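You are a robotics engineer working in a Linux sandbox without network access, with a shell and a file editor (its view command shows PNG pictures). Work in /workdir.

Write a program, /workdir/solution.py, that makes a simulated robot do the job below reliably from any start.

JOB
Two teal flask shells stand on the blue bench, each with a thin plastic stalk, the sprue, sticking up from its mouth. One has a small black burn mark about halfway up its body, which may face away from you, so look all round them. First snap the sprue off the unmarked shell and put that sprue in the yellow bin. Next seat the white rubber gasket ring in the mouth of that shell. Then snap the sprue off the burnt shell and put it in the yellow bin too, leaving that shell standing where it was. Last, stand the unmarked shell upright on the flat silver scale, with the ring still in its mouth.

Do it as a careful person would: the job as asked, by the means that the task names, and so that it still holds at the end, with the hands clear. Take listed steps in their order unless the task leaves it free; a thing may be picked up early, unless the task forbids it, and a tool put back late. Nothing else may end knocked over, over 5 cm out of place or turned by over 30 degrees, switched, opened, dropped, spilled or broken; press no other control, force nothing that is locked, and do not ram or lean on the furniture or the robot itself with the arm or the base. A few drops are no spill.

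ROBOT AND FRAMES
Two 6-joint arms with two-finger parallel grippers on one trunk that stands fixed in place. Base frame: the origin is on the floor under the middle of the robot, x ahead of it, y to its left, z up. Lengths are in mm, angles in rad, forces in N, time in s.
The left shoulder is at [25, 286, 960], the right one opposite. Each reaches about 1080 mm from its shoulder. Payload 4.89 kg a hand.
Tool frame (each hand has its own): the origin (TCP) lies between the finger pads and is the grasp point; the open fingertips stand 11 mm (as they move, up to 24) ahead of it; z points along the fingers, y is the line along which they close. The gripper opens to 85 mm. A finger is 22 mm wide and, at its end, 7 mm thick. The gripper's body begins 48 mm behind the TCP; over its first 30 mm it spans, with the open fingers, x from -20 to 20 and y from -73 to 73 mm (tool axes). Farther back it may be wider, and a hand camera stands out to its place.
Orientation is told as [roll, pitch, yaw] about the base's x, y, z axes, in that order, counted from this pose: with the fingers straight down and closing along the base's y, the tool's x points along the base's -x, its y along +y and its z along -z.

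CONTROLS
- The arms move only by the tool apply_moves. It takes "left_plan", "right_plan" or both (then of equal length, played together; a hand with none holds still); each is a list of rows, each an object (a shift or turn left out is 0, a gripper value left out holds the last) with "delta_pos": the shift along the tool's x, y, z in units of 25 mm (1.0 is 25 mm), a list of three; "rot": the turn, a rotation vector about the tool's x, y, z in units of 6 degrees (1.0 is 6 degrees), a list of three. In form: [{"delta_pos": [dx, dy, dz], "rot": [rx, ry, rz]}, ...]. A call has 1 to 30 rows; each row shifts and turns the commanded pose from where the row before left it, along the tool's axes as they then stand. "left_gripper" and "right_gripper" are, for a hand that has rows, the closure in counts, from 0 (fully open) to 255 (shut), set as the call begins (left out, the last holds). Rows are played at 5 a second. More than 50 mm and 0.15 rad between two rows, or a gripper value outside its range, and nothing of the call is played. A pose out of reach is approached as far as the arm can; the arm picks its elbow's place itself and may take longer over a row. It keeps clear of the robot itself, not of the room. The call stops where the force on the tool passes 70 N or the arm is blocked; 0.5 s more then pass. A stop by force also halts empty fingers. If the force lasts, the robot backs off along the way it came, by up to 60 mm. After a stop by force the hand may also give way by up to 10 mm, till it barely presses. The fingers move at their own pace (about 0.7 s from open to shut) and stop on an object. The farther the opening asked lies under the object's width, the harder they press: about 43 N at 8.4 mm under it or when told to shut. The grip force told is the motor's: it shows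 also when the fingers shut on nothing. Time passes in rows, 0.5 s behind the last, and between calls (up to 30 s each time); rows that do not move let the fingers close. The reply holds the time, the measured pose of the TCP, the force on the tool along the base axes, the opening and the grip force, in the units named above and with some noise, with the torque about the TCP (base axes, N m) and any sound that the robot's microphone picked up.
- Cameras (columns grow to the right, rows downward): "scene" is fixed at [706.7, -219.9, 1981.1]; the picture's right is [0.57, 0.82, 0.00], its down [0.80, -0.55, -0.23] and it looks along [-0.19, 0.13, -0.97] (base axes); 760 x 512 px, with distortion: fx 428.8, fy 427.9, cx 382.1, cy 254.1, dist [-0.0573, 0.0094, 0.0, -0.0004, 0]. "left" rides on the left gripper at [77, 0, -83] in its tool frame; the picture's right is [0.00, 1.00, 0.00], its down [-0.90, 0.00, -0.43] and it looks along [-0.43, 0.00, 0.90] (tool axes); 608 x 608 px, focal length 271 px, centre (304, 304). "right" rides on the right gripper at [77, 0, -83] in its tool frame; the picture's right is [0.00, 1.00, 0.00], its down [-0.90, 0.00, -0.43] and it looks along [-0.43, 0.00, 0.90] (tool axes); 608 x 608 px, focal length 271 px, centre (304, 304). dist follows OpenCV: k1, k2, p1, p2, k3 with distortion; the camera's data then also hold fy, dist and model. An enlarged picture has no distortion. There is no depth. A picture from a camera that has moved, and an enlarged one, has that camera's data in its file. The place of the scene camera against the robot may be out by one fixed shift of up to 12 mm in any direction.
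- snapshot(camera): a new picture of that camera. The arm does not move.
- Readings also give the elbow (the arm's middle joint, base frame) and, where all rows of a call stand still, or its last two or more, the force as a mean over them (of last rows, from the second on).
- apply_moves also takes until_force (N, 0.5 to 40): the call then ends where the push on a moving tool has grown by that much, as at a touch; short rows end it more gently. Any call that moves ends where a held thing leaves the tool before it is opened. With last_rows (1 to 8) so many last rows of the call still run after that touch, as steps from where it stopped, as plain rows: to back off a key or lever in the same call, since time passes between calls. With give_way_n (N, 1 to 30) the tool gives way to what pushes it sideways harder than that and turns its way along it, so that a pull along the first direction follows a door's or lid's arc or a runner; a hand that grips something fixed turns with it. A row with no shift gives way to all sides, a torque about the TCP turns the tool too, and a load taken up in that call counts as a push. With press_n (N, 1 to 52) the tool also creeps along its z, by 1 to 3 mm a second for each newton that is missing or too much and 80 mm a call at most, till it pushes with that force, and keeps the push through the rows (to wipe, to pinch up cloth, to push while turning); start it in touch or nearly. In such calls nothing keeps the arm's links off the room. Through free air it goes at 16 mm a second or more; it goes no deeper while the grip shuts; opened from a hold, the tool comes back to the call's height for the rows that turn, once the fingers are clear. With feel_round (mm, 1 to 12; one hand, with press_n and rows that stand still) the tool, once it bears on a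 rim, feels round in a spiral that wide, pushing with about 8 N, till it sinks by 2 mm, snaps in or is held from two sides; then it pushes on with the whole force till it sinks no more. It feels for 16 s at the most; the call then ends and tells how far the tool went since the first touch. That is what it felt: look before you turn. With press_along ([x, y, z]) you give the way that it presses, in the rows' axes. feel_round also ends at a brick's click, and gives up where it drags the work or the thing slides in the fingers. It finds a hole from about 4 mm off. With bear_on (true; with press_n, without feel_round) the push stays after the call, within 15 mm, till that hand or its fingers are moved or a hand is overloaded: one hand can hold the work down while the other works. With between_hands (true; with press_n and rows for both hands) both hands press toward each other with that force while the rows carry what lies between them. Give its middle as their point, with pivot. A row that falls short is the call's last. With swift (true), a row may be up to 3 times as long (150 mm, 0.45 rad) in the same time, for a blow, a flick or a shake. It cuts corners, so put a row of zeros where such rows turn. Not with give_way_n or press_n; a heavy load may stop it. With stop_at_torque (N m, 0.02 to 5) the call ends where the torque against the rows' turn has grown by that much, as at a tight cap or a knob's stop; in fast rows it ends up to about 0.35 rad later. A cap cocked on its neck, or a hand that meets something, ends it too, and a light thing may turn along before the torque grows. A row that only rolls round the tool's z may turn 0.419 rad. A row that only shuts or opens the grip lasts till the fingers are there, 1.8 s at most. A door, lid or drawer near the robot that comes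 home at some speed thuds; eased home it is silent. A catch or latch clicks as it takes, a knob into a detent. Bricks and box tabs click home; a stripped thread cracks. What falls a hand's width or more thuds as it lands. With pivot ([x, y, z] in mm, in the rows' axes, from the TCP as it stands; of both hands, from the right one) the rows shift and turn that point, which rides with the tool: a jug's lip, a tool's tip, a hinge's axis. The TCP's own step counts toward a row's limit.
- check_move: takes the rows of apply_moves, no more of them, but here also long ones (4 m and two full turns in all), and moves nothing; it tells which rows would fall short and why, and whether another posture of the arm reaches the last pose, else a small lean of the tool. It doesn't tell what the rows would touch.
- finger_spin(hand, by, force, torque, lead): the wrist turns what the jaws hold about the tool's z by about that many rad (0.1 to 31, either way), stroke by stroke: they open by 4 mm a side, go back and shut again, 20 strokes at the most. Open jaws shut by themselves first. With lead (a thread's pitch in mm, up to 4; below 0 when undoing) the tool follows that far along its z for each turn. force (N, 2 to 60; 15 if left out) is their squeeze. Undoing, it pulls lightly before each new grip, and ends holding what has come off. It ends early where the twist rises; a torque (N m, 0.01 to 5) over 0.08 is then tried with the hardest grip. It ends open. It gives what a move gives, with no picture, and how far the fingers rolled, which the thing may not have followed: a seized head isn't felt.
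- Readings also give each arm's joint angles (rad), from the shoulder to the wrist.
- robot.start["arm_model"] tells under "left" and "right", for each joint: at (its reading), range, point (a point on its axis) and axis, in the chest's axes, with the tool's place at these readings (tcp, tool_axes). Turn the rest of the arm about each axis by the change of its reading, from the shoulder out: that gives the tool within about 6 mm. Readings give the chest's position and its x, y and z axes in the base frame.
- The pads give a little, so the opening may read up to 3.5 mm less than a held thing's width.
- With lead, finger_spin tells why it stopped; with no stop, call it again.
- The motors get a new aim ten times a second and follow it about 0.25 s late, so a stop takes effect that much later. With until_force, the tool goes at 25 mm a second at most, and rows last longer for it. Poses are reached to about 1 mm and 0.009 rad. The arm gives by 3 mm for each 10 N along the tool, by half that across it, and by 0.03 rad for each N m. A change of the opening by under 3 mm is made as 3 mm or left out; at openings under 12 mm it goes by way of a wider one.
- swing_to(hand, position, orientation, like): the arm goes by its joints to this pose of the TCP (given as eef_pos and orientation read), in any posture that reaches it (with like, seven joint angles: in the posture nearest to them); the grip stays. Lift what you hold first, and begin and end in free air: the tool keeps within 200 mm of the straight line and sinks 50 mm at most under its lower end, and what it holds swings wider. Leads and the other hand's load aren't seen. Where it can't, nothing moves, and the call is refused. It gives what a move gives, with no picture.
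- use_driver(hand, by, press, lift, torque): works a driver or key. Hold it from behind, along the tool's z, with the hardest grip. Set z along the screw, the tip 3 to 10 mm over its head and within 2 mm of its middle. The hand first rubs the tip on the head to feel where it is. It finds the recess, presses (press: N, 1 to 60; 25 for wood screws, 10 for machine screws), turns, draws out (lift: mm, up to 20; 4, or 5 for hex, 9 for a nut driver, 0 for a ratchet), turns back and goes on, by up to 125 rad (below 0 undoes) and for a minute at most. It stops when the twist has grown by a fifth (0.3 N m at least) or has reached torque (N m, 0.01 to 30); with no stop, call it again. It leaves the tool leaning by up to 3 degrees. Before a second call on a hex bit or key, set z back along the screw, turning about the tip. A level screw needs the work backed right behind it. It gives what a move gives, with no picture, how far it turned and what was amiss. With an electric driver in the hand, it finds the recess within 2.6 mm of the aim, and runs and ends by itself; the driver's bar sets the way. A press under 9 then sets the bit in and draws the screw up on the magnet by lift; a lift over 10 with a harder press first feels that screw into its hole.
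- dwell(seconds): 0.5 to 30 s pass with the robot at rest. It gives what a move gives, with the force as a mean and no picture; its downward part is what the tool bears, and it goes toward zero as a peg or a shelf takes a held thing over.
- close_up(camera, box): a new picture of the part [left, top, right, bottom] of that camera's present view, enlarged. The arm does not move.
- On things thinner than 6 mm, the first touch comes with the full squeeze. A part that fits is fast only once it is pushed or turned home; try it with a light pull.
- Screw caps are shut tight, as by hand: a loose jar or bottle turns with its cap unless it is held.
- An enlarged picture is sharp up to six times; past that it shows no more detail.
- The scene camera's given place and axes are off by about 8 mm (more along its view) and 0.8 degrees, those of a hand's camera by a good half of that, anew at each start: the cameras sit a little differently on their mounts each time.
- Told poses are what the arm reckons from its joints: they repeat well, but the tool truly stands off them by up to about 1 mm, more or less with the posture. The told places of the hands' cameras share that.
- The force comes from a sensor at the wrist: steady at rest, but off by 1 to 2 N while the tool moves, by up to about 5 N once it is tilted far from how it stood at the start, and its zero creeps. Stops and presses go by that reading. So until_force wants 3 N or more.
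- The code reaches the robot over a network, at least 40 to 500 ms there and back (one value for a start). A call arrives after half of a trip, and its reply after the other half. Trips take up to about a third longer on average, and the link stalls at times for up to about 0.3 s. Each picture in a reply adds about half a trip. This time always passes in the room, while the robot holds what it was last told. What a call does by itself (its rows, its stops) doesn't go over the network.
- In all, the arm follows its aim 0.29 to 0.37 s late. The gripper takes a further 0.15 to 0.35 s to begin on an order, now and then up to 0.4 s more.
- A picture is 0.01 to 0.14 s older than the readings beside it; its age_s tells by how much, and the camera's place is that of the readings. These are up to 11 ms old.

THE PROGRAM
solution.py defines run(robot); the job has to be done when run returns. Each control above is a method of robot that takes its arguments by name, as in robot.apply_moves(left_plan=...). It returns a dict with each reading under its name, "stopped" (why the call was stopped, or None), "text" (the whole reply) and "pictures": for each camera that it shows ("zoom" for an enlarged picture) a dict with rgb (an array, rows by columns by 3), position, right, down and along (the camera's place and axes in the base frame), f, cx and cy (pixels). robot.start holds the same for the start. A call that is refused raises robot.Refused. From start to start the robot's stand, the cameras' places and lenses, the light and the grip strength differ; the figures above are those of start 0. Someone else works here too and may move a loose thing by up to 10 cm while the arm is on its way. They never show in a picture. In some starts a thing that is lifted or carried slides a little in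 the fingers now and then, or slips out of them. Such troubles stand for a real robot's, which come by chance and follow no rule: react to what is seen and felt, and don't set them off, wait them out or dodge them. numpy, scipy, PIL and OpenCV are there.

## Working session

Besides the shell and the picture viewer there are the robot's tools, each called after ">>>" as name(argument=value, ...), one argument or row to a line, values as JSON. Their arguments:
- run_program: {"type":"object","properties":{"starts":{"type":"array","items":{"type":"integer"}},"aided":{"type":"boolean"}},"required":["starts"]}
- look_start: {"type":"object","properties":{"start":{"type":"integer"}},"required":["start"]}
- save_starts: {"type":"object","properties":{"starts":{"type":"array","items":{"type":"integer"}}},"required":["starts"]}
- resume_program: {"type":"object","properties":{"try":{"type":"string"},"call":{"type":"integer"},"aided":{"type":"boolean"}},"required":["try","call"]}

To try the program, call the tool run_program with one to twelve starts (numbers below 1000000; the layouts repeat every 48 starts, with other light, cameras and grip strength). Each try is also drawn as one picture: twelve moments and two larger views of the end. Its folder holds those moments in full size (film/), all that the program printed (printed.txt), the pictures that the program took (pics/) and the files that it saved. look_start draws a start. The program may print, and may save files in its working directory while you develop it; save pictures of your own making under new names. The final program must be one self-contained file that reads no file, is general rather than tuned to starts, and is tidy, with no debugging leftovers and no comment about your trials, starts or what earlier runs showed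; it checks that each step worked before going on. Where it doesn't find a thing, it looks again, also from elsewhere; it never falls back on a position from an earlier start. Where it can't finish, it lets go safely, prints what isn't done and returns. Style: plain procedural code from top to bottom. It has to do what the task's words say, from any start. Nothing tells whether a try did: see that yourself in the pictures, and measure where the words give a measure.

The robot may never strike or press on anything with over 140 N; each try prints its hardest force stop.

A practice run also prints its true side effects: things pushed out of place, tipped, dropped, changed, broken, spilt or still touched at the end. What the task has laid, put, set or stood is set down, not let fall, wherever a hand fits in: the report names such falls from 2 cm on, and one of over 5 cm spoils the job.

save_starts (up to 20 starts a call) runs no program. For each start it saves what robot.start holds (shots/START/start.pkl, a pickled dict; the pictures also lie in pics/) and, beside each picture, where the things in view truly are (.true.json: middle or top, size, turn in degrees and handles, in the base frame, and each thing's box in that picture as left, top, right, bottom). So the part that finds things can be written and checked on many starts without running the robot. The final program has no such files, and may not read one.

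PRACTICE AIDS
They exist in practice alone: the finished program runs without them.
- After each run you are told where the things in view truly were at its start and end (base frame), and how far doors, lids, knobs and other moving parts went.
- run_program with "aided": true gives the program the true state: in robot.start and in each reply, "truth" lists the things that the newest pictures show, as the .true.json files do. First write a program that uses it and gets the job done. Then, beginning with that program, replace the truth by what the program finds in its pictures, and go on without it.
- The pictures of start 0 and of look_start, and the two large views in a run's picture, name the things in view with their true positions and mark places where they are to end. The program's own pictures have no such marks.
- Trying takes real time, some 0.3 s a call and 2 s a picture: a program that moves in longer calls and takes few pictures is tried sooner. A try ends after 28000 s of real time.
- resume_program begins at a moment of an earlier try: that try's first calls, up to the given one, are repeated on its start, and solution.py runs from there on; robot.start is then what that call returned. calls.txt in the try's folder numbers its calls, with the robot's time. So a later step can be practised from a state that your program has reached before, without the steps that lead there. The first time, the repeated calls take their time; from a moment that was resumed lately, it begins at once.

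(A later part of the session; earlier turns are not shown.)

```bash
cd /workdir; cat > dev/lib0.py <<'EOF'
import numpy as np, cv2, pickle
from scipy.spatial.transform import Rotation as Rot
R0=np.diag([-1.,1.,-1.])
S={}
def note(r):
    for k,v in r.items():
        if k!='pictures': S[k]=v
    return r
def pose(h):
    return np.array(S[h+'_eef_pos'],float), Rot.from_euler('xyz',S[h+'_orientation']).as_matrix()@R0
def rpy(R): return Rot.from_matrix(R@R0.T).as_euler('xyz').tolist()
def frame(z,y):
    z=np.array(z,float);z/=np.linalg.norm(z);y=np.array(y,float);y-=z*(y@z);y/=np.linalg.norm(y)
    return np.column_stack([np.cross(y,z),y,z])
def down(yaw=0): return Rot.from_euler('z',yaw,degrees=True).as_matrix()@R0
def rows(p0,Ra,p1,Rb,step=40,rstep=.13,n=None):
    rv=Rot.from_matrix(Ra.T@Rb).as_rotvec(); d=np.array(p1,float)-p0
    if n is None: n=max(1,int(np.ceil(np.linalg.norm(d)/step)),int(np.ceil(np.linalg.norm(rv)/rstep)))
    out=[]
    for i in range(n):
        R=Ra@Rot.from_rotvec(rv*i/n).as_matrix()
        out.append({'delta_pos':(R.T@d/n/25).tolist(),'rot':(rv/n/np.radians(6)).tolist()})
    return out
def go(robot,h,p,R=None,step=40,rstep=.13,grip=None,hold=0,**kw):
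    p0,Ra=pose(h)
    if R is None:R=Ra
    pl=rows(p0,Ra,p,R,step,rstep)+[{'delta_pos':[0,0,0],'rot':[0,0,0]}]*hold
    for i in range(0,len(pl),30):
        a={h+'_plan':pl[i:i+30]}
        if grip is not None:a[h+'_gripper']=grip
        r=note(robot.apply_moves(**a,**kw))
        if r['stopped']: print('STOP',r['stopped']);break
    return r
def grip(robot,h,c,n=1):
    return note(robot.apply_moves(**{h+'_plan':[{'delta_pos':[0,0,0],'rot':[0,0,0]}]*n,h+'_gripper':int(c)}))
def show(h,tag=''):
    print(tag,h,'t',S['t'],S[h+'_eef_pos'],S[h+'_orientation'],'F',S[h+'_ft_force'],'T',S[h+'_wrist_torque'],'w',S[h+'_gripper_width'],S[h+'_grip_force'],'q',S[h+'_joint angles'])
def proj(c,P):
    d=np.array(P,float)-c['position']
    z=d@c['along']
    return np.stack([c['cx']+c['f']*(d@c['right'])/z,c['cy']+c['f']*(d@c['down'])/z],-1)
def zoom(robot,h,c,P,half):
    u,v=proj(c,P)
    return robot.close_up(camera=h,box=[int(u-half),int(v-half),int(u+half),int(v+half)])
def truth(r,name): return [t for t in r['truth'] if t['name'].startswith(name)]
EOF
cat > dev/e1.py <<'EOF'
def run(robot):
    note(robot.start)
    print(robot.start['truth'])
    h='left'
    r=go(robot,h,[585-40,150,1200],down())
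    print(r['text']); print(r.keys(), r['pictures'].keys())
    r=robot.snapshot(camera=h); print(r['text']); print(r.keys())
    z=zoom(robot,h,r['pictures'][h],[585,150,1080],80); print(z['text'], {k:(v if k!='rgb' else v.shape) for k,v in z['pictures']['zoom'].items()})
    r=go(robot,h,[585+77,150,1200],down())
    r=robot.snapshot(camera=h)
    z=zoom(robot,h,r['pictures'][h],[585,150,1080],80)
    show(h)
    r=go(robot,h,[430,150,1200],down())
    Rs=frame([1,0,-.5],[0,1,0])
    r=go(robot,h,[430,150,1150],Rs)
    show(h)
    r=robot.snapshot(camera=h)
    z=zoom(robot,h,r['pictures'][h],[585,150,1080],80)
    h='right'
    r=go(robot,h,[380,-350,1300],down())
    r=go(robot,h,[380,-350,1150],Rs)
    show(h)
    r=robot.snapshot(camera=h)
    z=robot.close_up(camera='scene',box=[420,170,540,270])
    print(z['text'], {k:(v if k!='rgb' else v.shape) for k,v in z['pictures']['zoom'].items()})
EOF
cat dev/lib0.py dev/e1.py > solution.py
```

```text
(no output)
```

>>> run_program(
  starts=[0],
  aided=true,
)

```text
start 0: the program ran to its end; ended at 16 s after 14 calls; force stops 0; side effects: none; picture: runs/004_start0/film.png
truly, at the start (base frame, mm): untrimmed flask shell middle [585.0, 126.0, 903.0], turned -90.0 degrees; sprue middle [585.0, 150.0, 1102.0], turned -90.0 degrees; sample bin middle [580.0, -100.0, 782.0], turned 0.0 degrees; gasket ring middle [650.0, 350.0, 723.0]; shell top [585.0, 150.0, 1067.0], turned -90.0 degrees; flask shell with a black burn mark middle [585.0, -374.0, 903.0], turned -90.0 degrees; sprue middle [585.0, -350.0, 1102.0], turned -90.0 degrees; bench scale middle [840.0, -240.0, 729.0], turned -90.0 degrees
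truly, at the end (base frame, mm): untrimmed flask shell middle [585.0, 126.0, 903.0], turned -90.0 degrees; sprue middle [585.0, 150.0, 1102.0], turned -90.0 degrees; sample bin middle [580.0, -100.0, 782.0], turned 0.0 degrees; gasket ring middle [650.0, 350.0, 723.0]; shell top [585.0, 150.0, 1067.0], turned -90.0 degrees; flask shell with a black burn mark middle [585.0, -374.0, 903.0], turned -90.0 degrees; sprue middle [585.0, -350.0, 1102.0], turned -90.0 degrees; bench scale middle [840.0, -240.0, 729.0], turned -90.0 degrees
], 'size': [170.0, 220.0, 18.0], 'yaw': -90.0, 'tilt': 0, 'foot_top_z': [720.0, 738.0]}]
t: 1.6
left_eef_pos: [544.9, 150.3, 1199.7]
left_orientation: [0.0, 0.003, -0.002]
left_ft_force: [-0.9, 0.6, -0.2]
left_wrist_torque: [-0.07, -0.13, 0.01]
left_gripper_width: 85.1
left_grip_force: 0.0
left_joint angles: [0.264, 0.124, 0.0, 1.293, 1.412, 1.569, 0.262]
left_elbow: [108.9, 400.1, 1381.9]
right_eef_pos: [339.9, -186.6, 1344.0]
right_orientation: [0.002, -0.002, -0.002]
right_ft_force: [0.0, 0.1, 0.4]
right_wrist_torque: [-0.01, 0.02, -0.01]
right_gripper_width: 85.1
right_grip_force: 0.0
right_joint angles: [0.318, -0.218, 0.0, 1.22, 1.004, 1.571, 0.319]
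right_elbow: [-29.1, -442.0, 1375.0]
left joints allow a turn about the tool's z of: [3.316, -2.793]
chest position: [-0.1, 0.0, 960.1]
chest axes: [[1.0, -0.0001, 0.0001], [0.0001, 1.0, 0.0], [-0.0001, 0.0, 1.0]]
dict_keys(['stopped', 'text', 't', 'left_eef_pos', 'left_orientation', 'left_ft_force', 'left_wrist_torque', 'left_gripper_width', 'left_grip_force', 'left_joint angles', 'left_elbow', 'right_eef_pos', 'right_orientation', 'right_ft_force', 'right_wrist_torque', 'right_gripper_width', 'right_grip_force', 'right_joint angles', 'right_elbow', "left joints allow a turn about the tool's z of", 'chest position', 'chest axes', 'truth', 'pictures']) dict_keys([])
taken
dict_keys(['stopped', 'text', 'taken', 'truth', 'pictures'])
3.80 times; it has an f, cx and cy of its own {'position': array([ 468.4,  150.9, 1282.2]), 'right': array([ 1.9e-03,  1.0e+00, -7.0e-04]), 'down': array([ 0.9038, -0.0014,  0.4278]), 'along': array([ 0.4278, -0.0014, -0.9038]), 'f': 1029.6, 'cx': 307.8, 'cy': 224.2, 'age_s': 0.033, 'rgb': (608, 608, 3)}
 left t 3.9 [662.3, 150.5, 1200.7] [0.0, 0.003, -0.002] F [-0.5, 0.0, -0.1] T [0.0, -0.08, 0.0] w 85.1 0.1 q [0.216, 0.401, 0.0, 0.934, 1.332, 1.569, 0.213]
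 left t 9.4 [430.0, 150.5, 1150.7] [-0.011, -1.101, 0.002] F [1.8, -0.7, -2.1] T [0.06, -0.12, 0.06] w 85.1 0.0 q [0.599, -0.272, 0.0, 2.363, 3.115, 2.089, 0.298]
 right t 14.8 [379.9, -350.5, 1163.0] [-0.012, -1.009, 0.014] F [-2.0, 0.0, 0.1] T [-0.04, -0.16, -0.01] w 85.1 0.0 q [-0.937, -1.347, 0.0, 2.471, 1.88, 0.82, -0.635]
5.05 times; it has an f, cx and cy of its own {'position': array([ 706.7, -219.9, 1981.1]), 'right': array([0.5694, 0.822 , 0.    ]), 'down': array([ 0.8004, -0.5544, -0.2282]), 'along': array([-0.1876,  0.1299, -0.9736]), 'f': 2164.9, 'cx': -118.6, 'cy': 429.6, 'age_s': 0.073, 'rgb': (511, 760, 3)}
```

```bash
cd /workdir; ls runs/004_start0 runs/004_start0/pics runs/004_start0/film; cat runs/004_start0/calls.txt | cut -c1-200; cat > dev/mont.py <<'EOF'
import sys,cv2,numpy as np,glob,os
def mont(files,out,cols=3,size=600):
    ims=[]
    for f in files:
        im=cv2.imread(f); s=size/max(im.shape[:2]); im=cv2.resize(im,None,fx=s,fy=s,interpolation=cv2.INTER_AREA if s<1 else cv2.INTER_CUBIC)
        c=np.zeros((size,size,3),np.uint8); c[:im.shape[0],:im.shape[1]]=im[:size,:size]
        cv2.putText(c,(f.split('/')[-3][:14]+' ' if f.count('/')>1 else '')+os.path.basename(f)[:-4],(4,16),0,.5,(0,0,255),1); ims.append(c)
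    while len(ims)%cols: ims.append(np.zeros_like(ims[0]))
    cv2.imwrite(out,np.vstack([np.hstack(ims[i:i+cols]) for i in range(0,len(ims),cols)]))
if __name__=='__main__':
    mont(sys.argv[3:],'/workdir/dev/v.png',int(sys.argv[1]),int(sys.argv[2]))
EOF
python3 dev/mont.py 3 600 $(ls runs/004_start0/pics/*.png | grep -v 000_)
```

```text
runs/004_start0:
calls.txt
film
film.png
pics
printed.txt
solution.py

runs/004_start0/film:
00_0s.png
01_0s.png
02_7s.png
03_7s.png
04_7s.png
05_7s.png
06_12s.png
07_12s.png
08_12s.png
09_12s.png
10_16s.png
11_16s.png

runs/004_start0/pics:
000_left.json
000_left.png
000_right.json
000_right.png
000_scene.json
000_scene.png
002_left.json
002_left.png
003_zoom.json
003_zoom.png
005_left.json
005_left.png
006_zoom.json
006_zoom.png
010_left.json
010_left.png
011_zoom.json
011_zoom.png
015_right.json
015_right.png
016_zoom.json
016_zoom.png
1 1.6 s apply_moves
2 1.9 s snapshot
3 2.3 s close_up
4 3.9 s apply_moves
5 4.1 s snapshot
6 4.5 s close_up
7 6.8 s apply_moves
8 9.4 s apply_moves
9 9.7 s snapshot
10 10.1 s close_up
11 12.1 s apply_moves
12 14.8 s apply_moves
13 15.0 s snapshot
14 15.4 s close_up
```

View /workdir/dev/v.png

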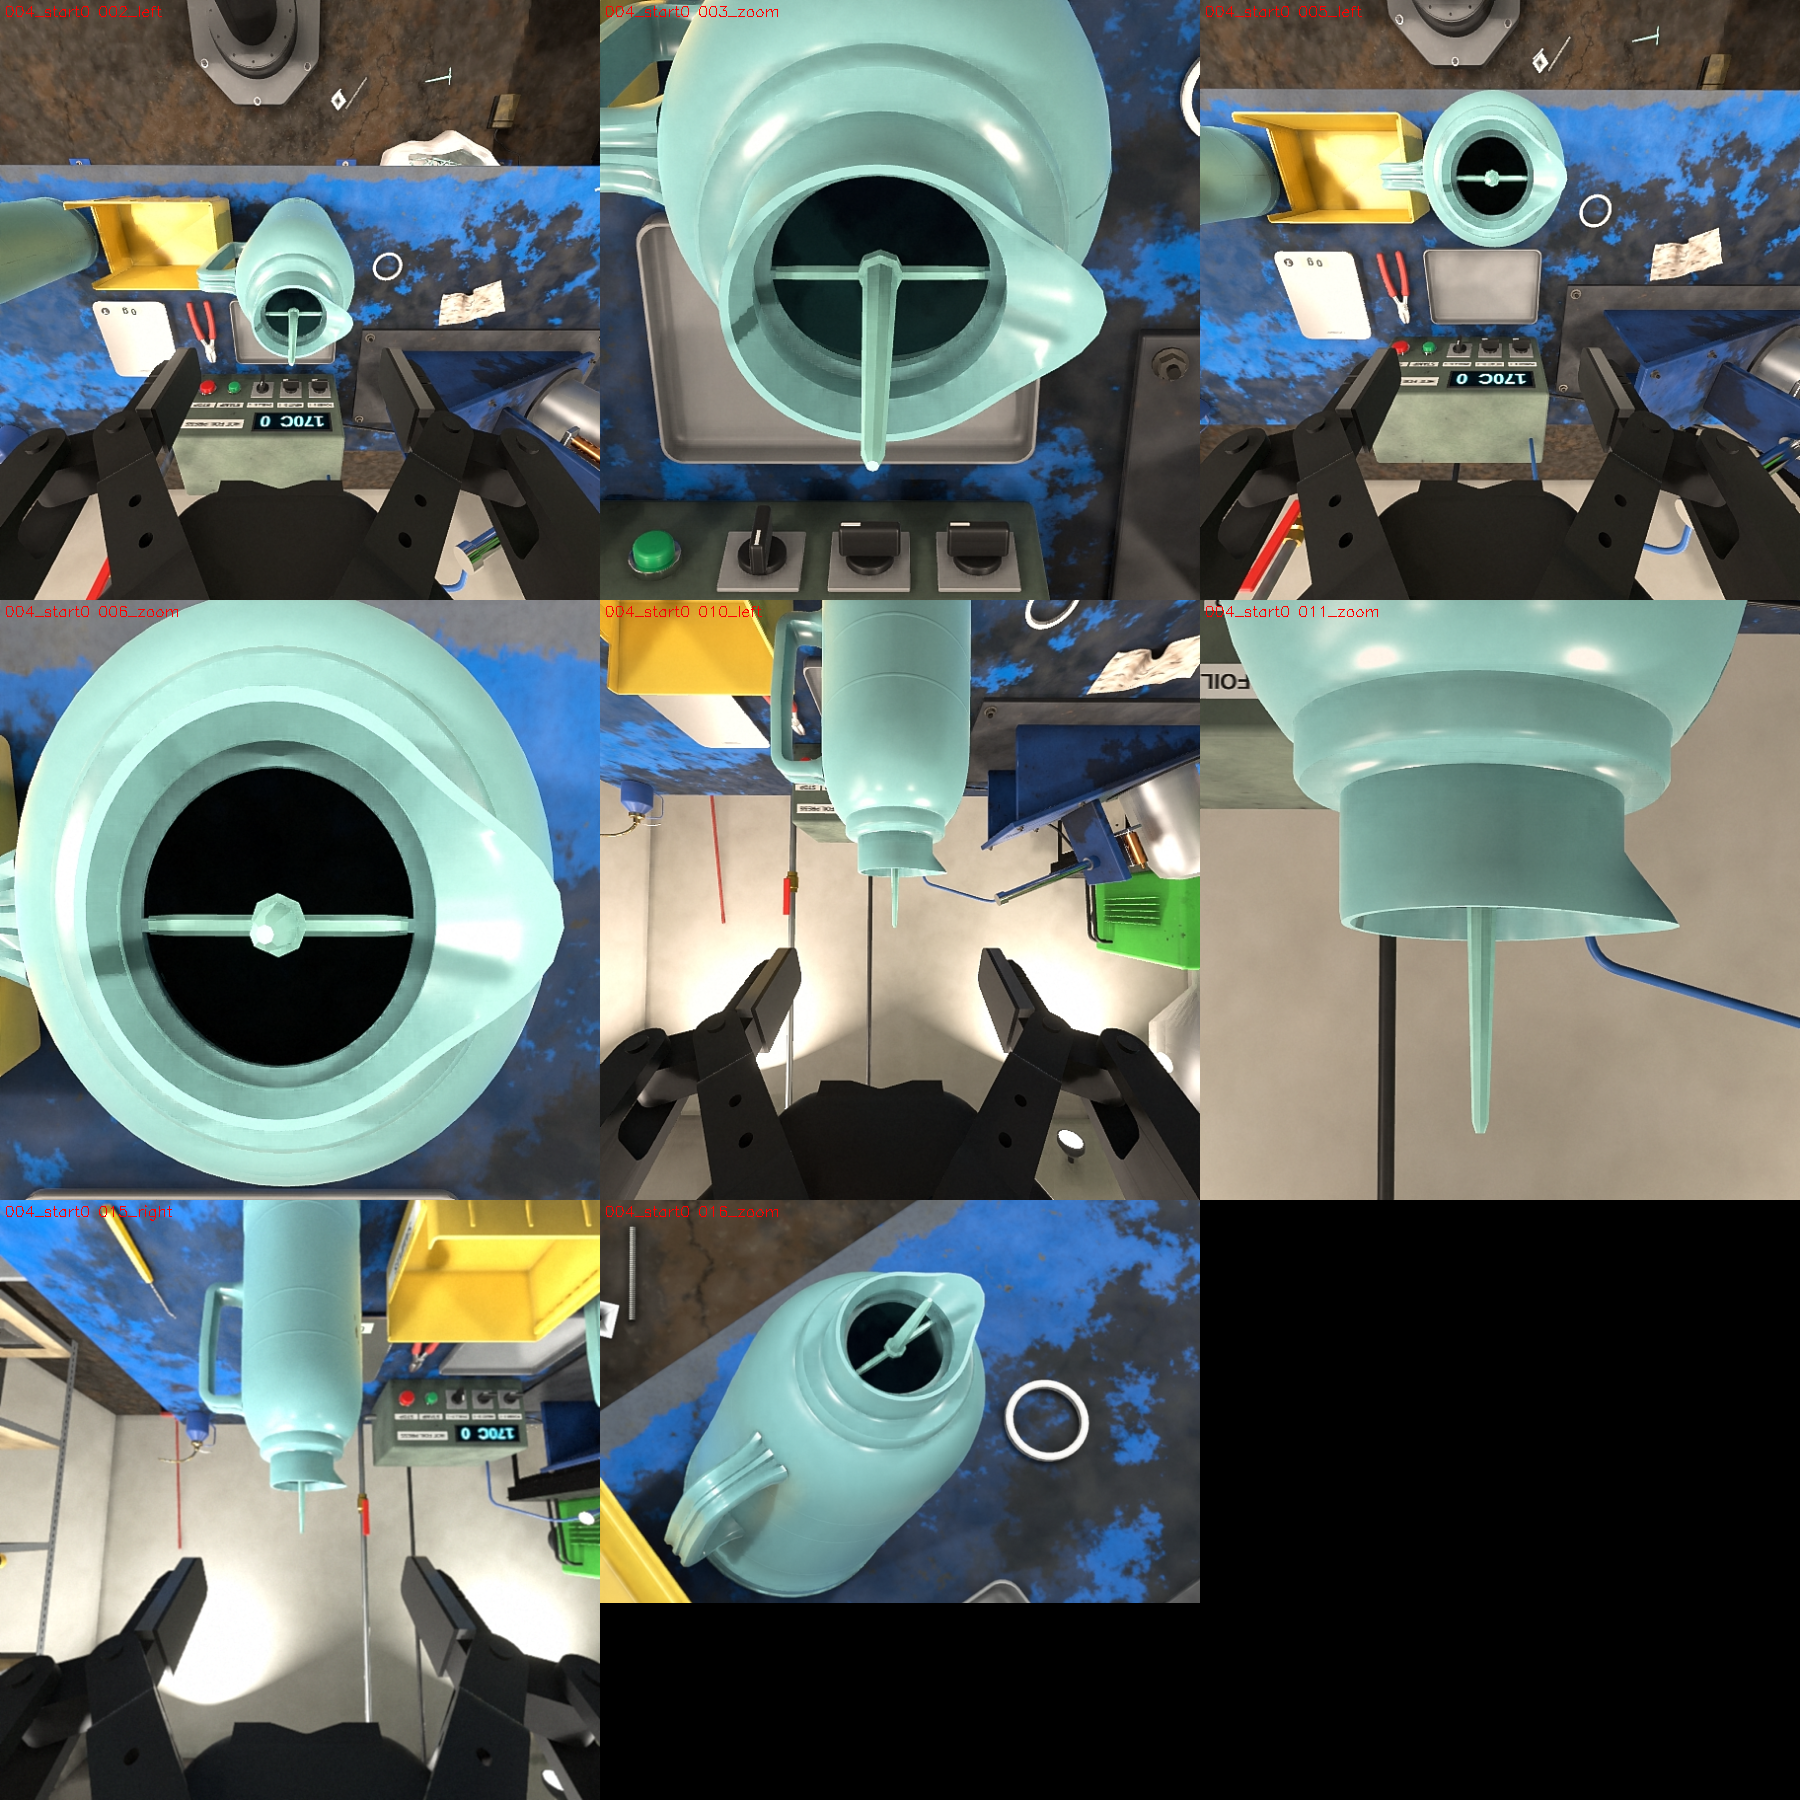

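```bash
cd /workdir; cat > dev/e2.py <<'EOF'
def tr(r):
    print('   ',[(t['name'][:5],t.get('centre'),t.get('yaw'),t.get('tilt')) for t in r.get('truth',[]) if t['name'][:5] in('untri','sprue') and t['centre'][1]>-100])
def run(robot):
    note(robot.start)
    h='left'
    r=go(robot,h,[585,150,1190],down())
    r=go(robot,h,[585,150,1117],down(),grip=170,step=20)
    show(h)
    r=grip(robot,h,255); show(h,'gripped'); 
    for a in (3,6,10,15):
        r=go(robot,h,[585,150,1117],down(a),hold=2); show(h,f'tw{a}'); print([l for l in r['text'].split('\n') if not l.startswith(('left','right','chest','t:'))])
        tr(robot.snapshot(camera=h))
    r=go(robot,h,[585,150,1117],down(0),hold=2); show(h,'back')
    for d in (2,4,6,9,12,15):
        r=go(robot,h,[585,150,1117-d],down(0),hold=2); show(h,f'push{d}'); print([l for l in r['text'].split('\n') if not l.startswith(('left','right','chest','t:'))])
    tr(robot.snapshot(camera=h))
    r=go(robot,h,[585,150,1127],down(0),hold=2); show(h,'lift')
    tr(robot.snapshot(camera=h))
    r=note(robot.dwell(seconds=1)); show(h,'lift')
EOF
cat dev/lib0.py dev/e2.py > solution.py
```

```text
(no output)
```

>>> run_program(
  starts=[0],
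  aided=true,
)

```text
start 0: the program ran to its end; ended at 28 s after 22 calls; force stops 0; side effects: shell/sprue is still touched; picture: runs/005_start0/film.png
truly, at the start (base frame, mm): untrimmed flask shell middle [585.0, 126.0, 903.0], turned -90.0 degrees; sprue middle [585.0, 150.0, 1102.0], turned -90.0 degrees; sample bin middle [580.0, -100.0, 782.0], turned 0.0 degrees; gasket ring middle [650.0, 350.0, 723.0]; shell top [585.0, 150.0, 1067.0], turned -90.0 degrees; flask shell with a black burn mark middle [585.0, -374.0, 903.0], turned -90.0 degrees; sprue middle [585.0, -350.0, 1102.0], turned -90.0 degrees; bench scale middle [840.0, -240.0, 729.0], turned -90.0 degrees
truly, at the end (base frame, mm): untrimmed flask shell middle [581.0, 125.0, 909.0], turned -90.0 degrees; sprue middle [584.0, 148.0, 1108.0], turned -90.0 degrees; sample bin middle [580.0, -100.0, 782.0], turned 0.0 degrees; gasket ring middle [650.0, 350.0, 723.0]; shell top [583.0, 148.0, 1074.0], turned -90.0 degrees; flask shell with a black burn mark middle [585.0, -374.0, 903.0], turned -90.0 degrees; sprue middle [585.0, -350.0, 1102.0], turned -90.0 degrees; bench scale middle [840.0, -240.0, 729.0], turned -90.0 degrees; gasket tray middle [815.0, 120.0, 731.0], turned -90.0 degrees
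.0], -87.0, 0)]
tw6 left t 8.5 [586.1, 150.2, 1117.1] [0.002, 0.004, 0.105] F [-0.3, 0.3, -0.3] T [0.01, -0.05, -0.01] w 6.8 41.5 q [0.246, 0.202, 0.0, 1.412, 1.611, 1.573, 0.351]
[]
    [('untri', [587.0, 127.0, 903.0], -84.0, 0), ('sprue', [585.0, 150.0, 1102.0], -84.0, 0)]
tw10 left t 10.4 [584.6, 149.9, 1116.7] [-0.004, -0.005, 0.176] F [-0.5, 0.6, -0.6] T [-0.03, -0.08, -0.01] w 6.8 42.0 q [0.246, 0.194, 0.0, 1.426, 1.625, 1.569, 0.422]
[]
    [('untri', [589.0, 126.0, 903.0], -80.0, 0), ('sprue', [584.0, 150.0, 1102.0], -80.0, 0)]
tw15 left t 12.3 [584.7, 149.9, 1117.0] [0.004, 0.0, 0.262] F [-0.8, 0.5, -1.2] T [-0.02, -0.12, -0.01] w 6.8 41.3 q [0.248, 0.199, 0.0, 1.417, 1.613, 1.574, 0.51]
[]
    [('untri', [590.0, 128.0, 903.0], -75.0, 0), ('sprue', [584.0, 150.0, 1102.0], -75.0, 0)]
back left t 14.6 [584.9, 150.1, 1116.9] [0.002, -0.007, 0.002] F [0.0, -0.6, -0.5] T [0.13, -0.01, -0.03] w 6.8 41.6 q [0.248, 0.194, 0.0, 1.424, 1.625, 1.574, 0.248]
push2 left t 16.0 [585.0, 150.2, 1116.5] [0.0, 0.002, 0.002] F [-0.7, 1.0, 1.3] T [-0.01, -0.14, -0.02] w 6.8 41.4 q [0.246, 0.199, 0.0, 1.417, 1.613, 1.571, 0.248]
[]
push4 left t 17.5 [585.5, 149.9, 1116.6] [0.002, 0.002, -0.007] F [-1.8, 1.8, 8.8] T [0.04, 0.06, 0.0] w 6.8 41.8 q [0.246, 0.201, 0.0, 1.415, 1.613, 1.573, 0.241]
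[]
push6 left t 18.9 [584.6, 150.0, 1116.5] [0.0, 0.0, 0.0] F [-2.5, 4.9, 20.9] T [0.05, 0.06, -0.07] w 6.8 41.3 q [0.246, 0.197, 0.0, 1.421, 1.618, 1.571, 0.246]
[]
push9 left t 20.5 [584.6, 150.8, 1116.1] [-0.002, -0.002, 0.002] F [-6.3, 5.5, 38.0] T [0.12, 0.19, -0.03] w 6.8 41.9 q [0.244, 0.197, 0.0, 1.422, 1.62, 1.569, 0.246]
[]
push12 left t 22.0 [585.1, 150.6, 1105.5] [0.0, -0.003, 0.002] F [-4.6, 6.9, 39.1] T [0.25, 0.07, -0.01] w 6.8 41.3 q [0.244, 0.199, 0.0, 1.447, 1.649, 1.571, 0.248]
[]
push15 left t 23.4 [585.2, 150.6, 1102.0] [0.0, -0.005, 0.002] F [-2.8, 7.5, 40.5] T [0.27, 0.03, -0.02] w 6.8 42.3 q [0.246, 0.199, 0.0, 1.456, 1.66, 1.573, 0.248]
[]
    [('untri', [583.0, 127.0, 903.0], -90.0, 0), ('sprue', [584.0, 151.0, 1102.0], -90.0, 0)]
lift left t 26.1 [585.5, 148.0, 1108.8] [-0.002, 0.007, -0.007] F [-0.5, 0.2, -0.8] T [0.02, -0.09, -0.03] w 6.8 41.4 q [0.248, 0.204, 0.0, 1.428, 1.625, 1.567, 0.241]
    [('untri', [581.0, 125.0, 909.0], -90.0, 1), ('sprue', [584.0, 148.0, 1108.0], -90.0, 1)]
lift left t 28.3 [585.5, 148.0, 1108.7] [-0.002, 0.009, -0.007] F [-0.3, 0.1, -0.5] T [0.03, -0.06, -0.03] w 6.8 41.6 q [0.248, 0.206, 0.0, 1.428, 1.625, 1.567, 0.241]
```

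```bash
cd /workdir; cat $(ls -d runs/* | tail -1)/printed.txt | cut -c1-230
```

```text
 left t 3.5 [585.4, 150.1, 1116.2] [-0.005, -0.002, -0.002] F [0.1, 0.3, 0.5] T [-0.02, 0.02, 0.01] w 27.9 0.0 q [0.244, 0.195, 0.0, 1.422, 1.623, 1.566, 0.243]
gripped left t 5.2 [585.4, 150.0, 1116.1] [-0.005, -0.004, -0.002] F [-0.1, -0.1, 0.4] T [0.0, 0.0, 0.01] w 6.8 41.6 q [0.244, 0.195, 0.0, 1.422, 1.623, 1.567, 0.243]
tw3 left t 6.6 [584.1, 149.7, 1116.6] [0.002, 0.003, 0.056] F [-0.4, -0.5, 0.1] T [0.07, -0.1, -0.02] w 6.8 41.5 q [0.248, 0.197, 0.0, 1.417, 1.613, 1.571, 0.302]
[]
    [('untri', [584.0, 126.0, 903.0], -87.0, 0), ('sprue', [584.0, 150.0, 1102.0], -87.0, 0)]
tw6 left t 8.5 [586.1, 150.2, 1117.1] [0.002, 0.004, 0.105] F [-0.3, 0.3, -0.3] T [0.01, -0.05, -0.01] w 6.8 41.5 q [0.246, 0.202, 0.0, 1.412, 1.611, 1.573, 0.351]
[]
    [('untri', [587.0, 127.0, 903.0], -84.0, 0), ('sprue', [585.0, 150.0, 1102.0], -84.0, 0)]
tw10 left t 10.4 [584.6, 149.9, 1116.7] [-0.004, -0.005, 0.176] F [-0.5, 0.6, -0.6] T [-0.03, -0.08, -0.01] w 6.8 42.0 q [0.246, 0.194, 0.0, 1.426, 1.625, 1.569, 0.422]
[]
    [('untri', [589.0, 126.0, 903.0], -80.0, 0), ('sprue', [584.0, 150.0, 1102.0], -80.0, 0)]
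tw15 left t 12.3 [584.7, 149.9, 1117.0] [0.004, 0.0, 0.262] F [-0.8, 0.5, -1.2] T [-0.02, -0.12, -0.01] w 6.8 41.3 q [0.248, 0.199, 0.0, 1.417, 1.613, 1.574, 0.51]
[]
    [('untri', [590.0, 128.0, 903.0], -75.0, 0), ('sprue', [584.0, 150.0, 1102.0], -75.0, 0)]
back left t 14.6 [584.9, 150.1, 1116.9] [0.002, -0.007, 0.002] F [0.0, -0.6, -0.5] T [0.13, -0.01, -0.03] w 6.8 41.6 q [0.248, 0.194, 0.0, 1.424, 1.625, 1.574, 0.248]
push2 left t 16.0 [585.0, 150.2, 1116.5] [0.0, 0.002, 0.002] F [-0.7, 1.0, 1.3] T [-0.01, -0.14, -0.02] w 6.8 41.4 q [0.246, 0.199, 0.0, 1.417, 1.613, 1.571, 0.248]
[]
push4 left t 17.5 [585.5, 149.9, 1116.6] [0.002, 0.002, -0.007] F [-1.8, 1.8, 8.8] T [0.04, 0.06, 0.0] w 6.8 41.8 q [0.246, 0.201, 0.0, 1.415, 1.613, 1.573, 0.241]
[]
push6 left t 18.9 [584.6, 150.0, 1116.5] [0.0, 0.0, 0.0] F [-2.5, 4.9, 20.9] T [0.05, 0.06, -0.07] w 6.8 41.3 q [0.246, 0.197, 0.0, 1.421, 1.618, 1.571, 0.246]
[]
push9 left t 20.5 [584.6, 150.8, 1116.1] [-0.002, -0.002, 0.002] F [-6.3, 5.5, 38.0] T [0.12, 0.19, -0.03] w 6.8 41.9 q [0.244, 0.197, 0.0, 1.422, 1.62, 1.569, 0.246]
[]
push12 left t 22.0 [585.1, 150.6, 1105.5] [0.0, -0.003, 0.002] F [-4.6, 6.9, 39.1] T [0.25, 0.07, -0.01] w 6.8 41.3 q [0.244, 0.199, 0.0, 1.447, 1.649, 1.571, 0.248]
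[]
push15 left t 23.4 [585.2, 150.6, 1102.0] [0.0, -0.005, 0.002] F [-2.8, 7.5, 40.5] T [0.27, 0.03, -0.02] w 6.8 42.3 q [0.246, 0.199, 0.0, 1.456, 1.66, 1.573, 0.248]
[]
    [('untri', [583.0, 127.0, 903.0], -90.0, 0), ('sprue', [584.0, 151.0, 1102.0], -90.0, 0)]
lift left t 26.1 [585.5, 148.0, 1108.8] [-0.002, 0.007, -0.007] F [-0.5, 0.2, -0.8] T [0.02, -0.09, -0.03] w 6.8 41.4 q [0.248, 0.204, 0.0, 1.428, 1.625, 1.567, 0.241]
    [('untri', [581.0, 125.0, 909.0], -90.0, 1), ('sprue', [584.0, 148.0, 1108.0], -90.0, 1)]
lift left t 28.3 [585.5, 148.0, 1108.7] [-0.002, 0.009, -0.007] F [-0.3, 0.1, -0.5] T [0.03, -0.06, -0.03] w 6.8 41.6 q [0.248, 0.206, 0.0, 1.428, 1.625, 1.567, 0.241]
```

```bash
cd /workdir; cat > dev/side.py <<'EOF'
import cv2,json,numpy as np
def load(f):
    c={k:(np.array(v) if isinstance(v,list) else v) for k,v in json.load(open(f+'.json')).items()}
    c['rgb']=cv2.imread(f+'.png')[:,:,::-1].copy(); return c
def proj(c,P):
    d=np.array(P,float)-c['position']; z=d@c['along']
    return np.stack([c['cx']+c['f']*(d@c['right'])/z,c['cy']+c['f']*(d@c['down'])/z],-1)
if __name__=='__main__':
    outs=[]
    for f,y0,zr,s in (('runs/004_start0/pics/015_right',-350,(720,1160),2),('runs/004_start0/pics/010_left',150,(720,1160),2),):
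        c=load(f)
        Y,Z=np.meshgrid(np.arange(-150,100,1/s),np.arange(zr[1],zr[0],-1/s))
        uv=proj(c,np.stack([np.full_like(Y,585),Y+y0,Z],-1)).astype(np.float32)
        im=cv2.remap(c['rgb'][:,:,::-1].copy(),uv[...,0],uv[...,1],cv2.INTER_CUBIC)
        for z in range(zr[0],zr[1],20):
            cv2.line(im,(0,(zr[1]-z)*s),(15,(zr[1]-z)*s),(0,0,255));cv2.putText(im,str(z),(16,(zr[1]-z)*s+4),0,.4,(0,0,255))
        for y in range(-140,100,20):
            cv2.line(im,((y+150)*s,0),((y+150)*s,15),(0,0,255));cv2.putText(im,str(y),((y+150)*s-12,26),0,.35,(0,0,255))
        outs.append(im)
    cv2.imwrite('dev/v.png',np.hstack(outs))
EOF
python3 dev/side.py
```

```text
(no output)
```

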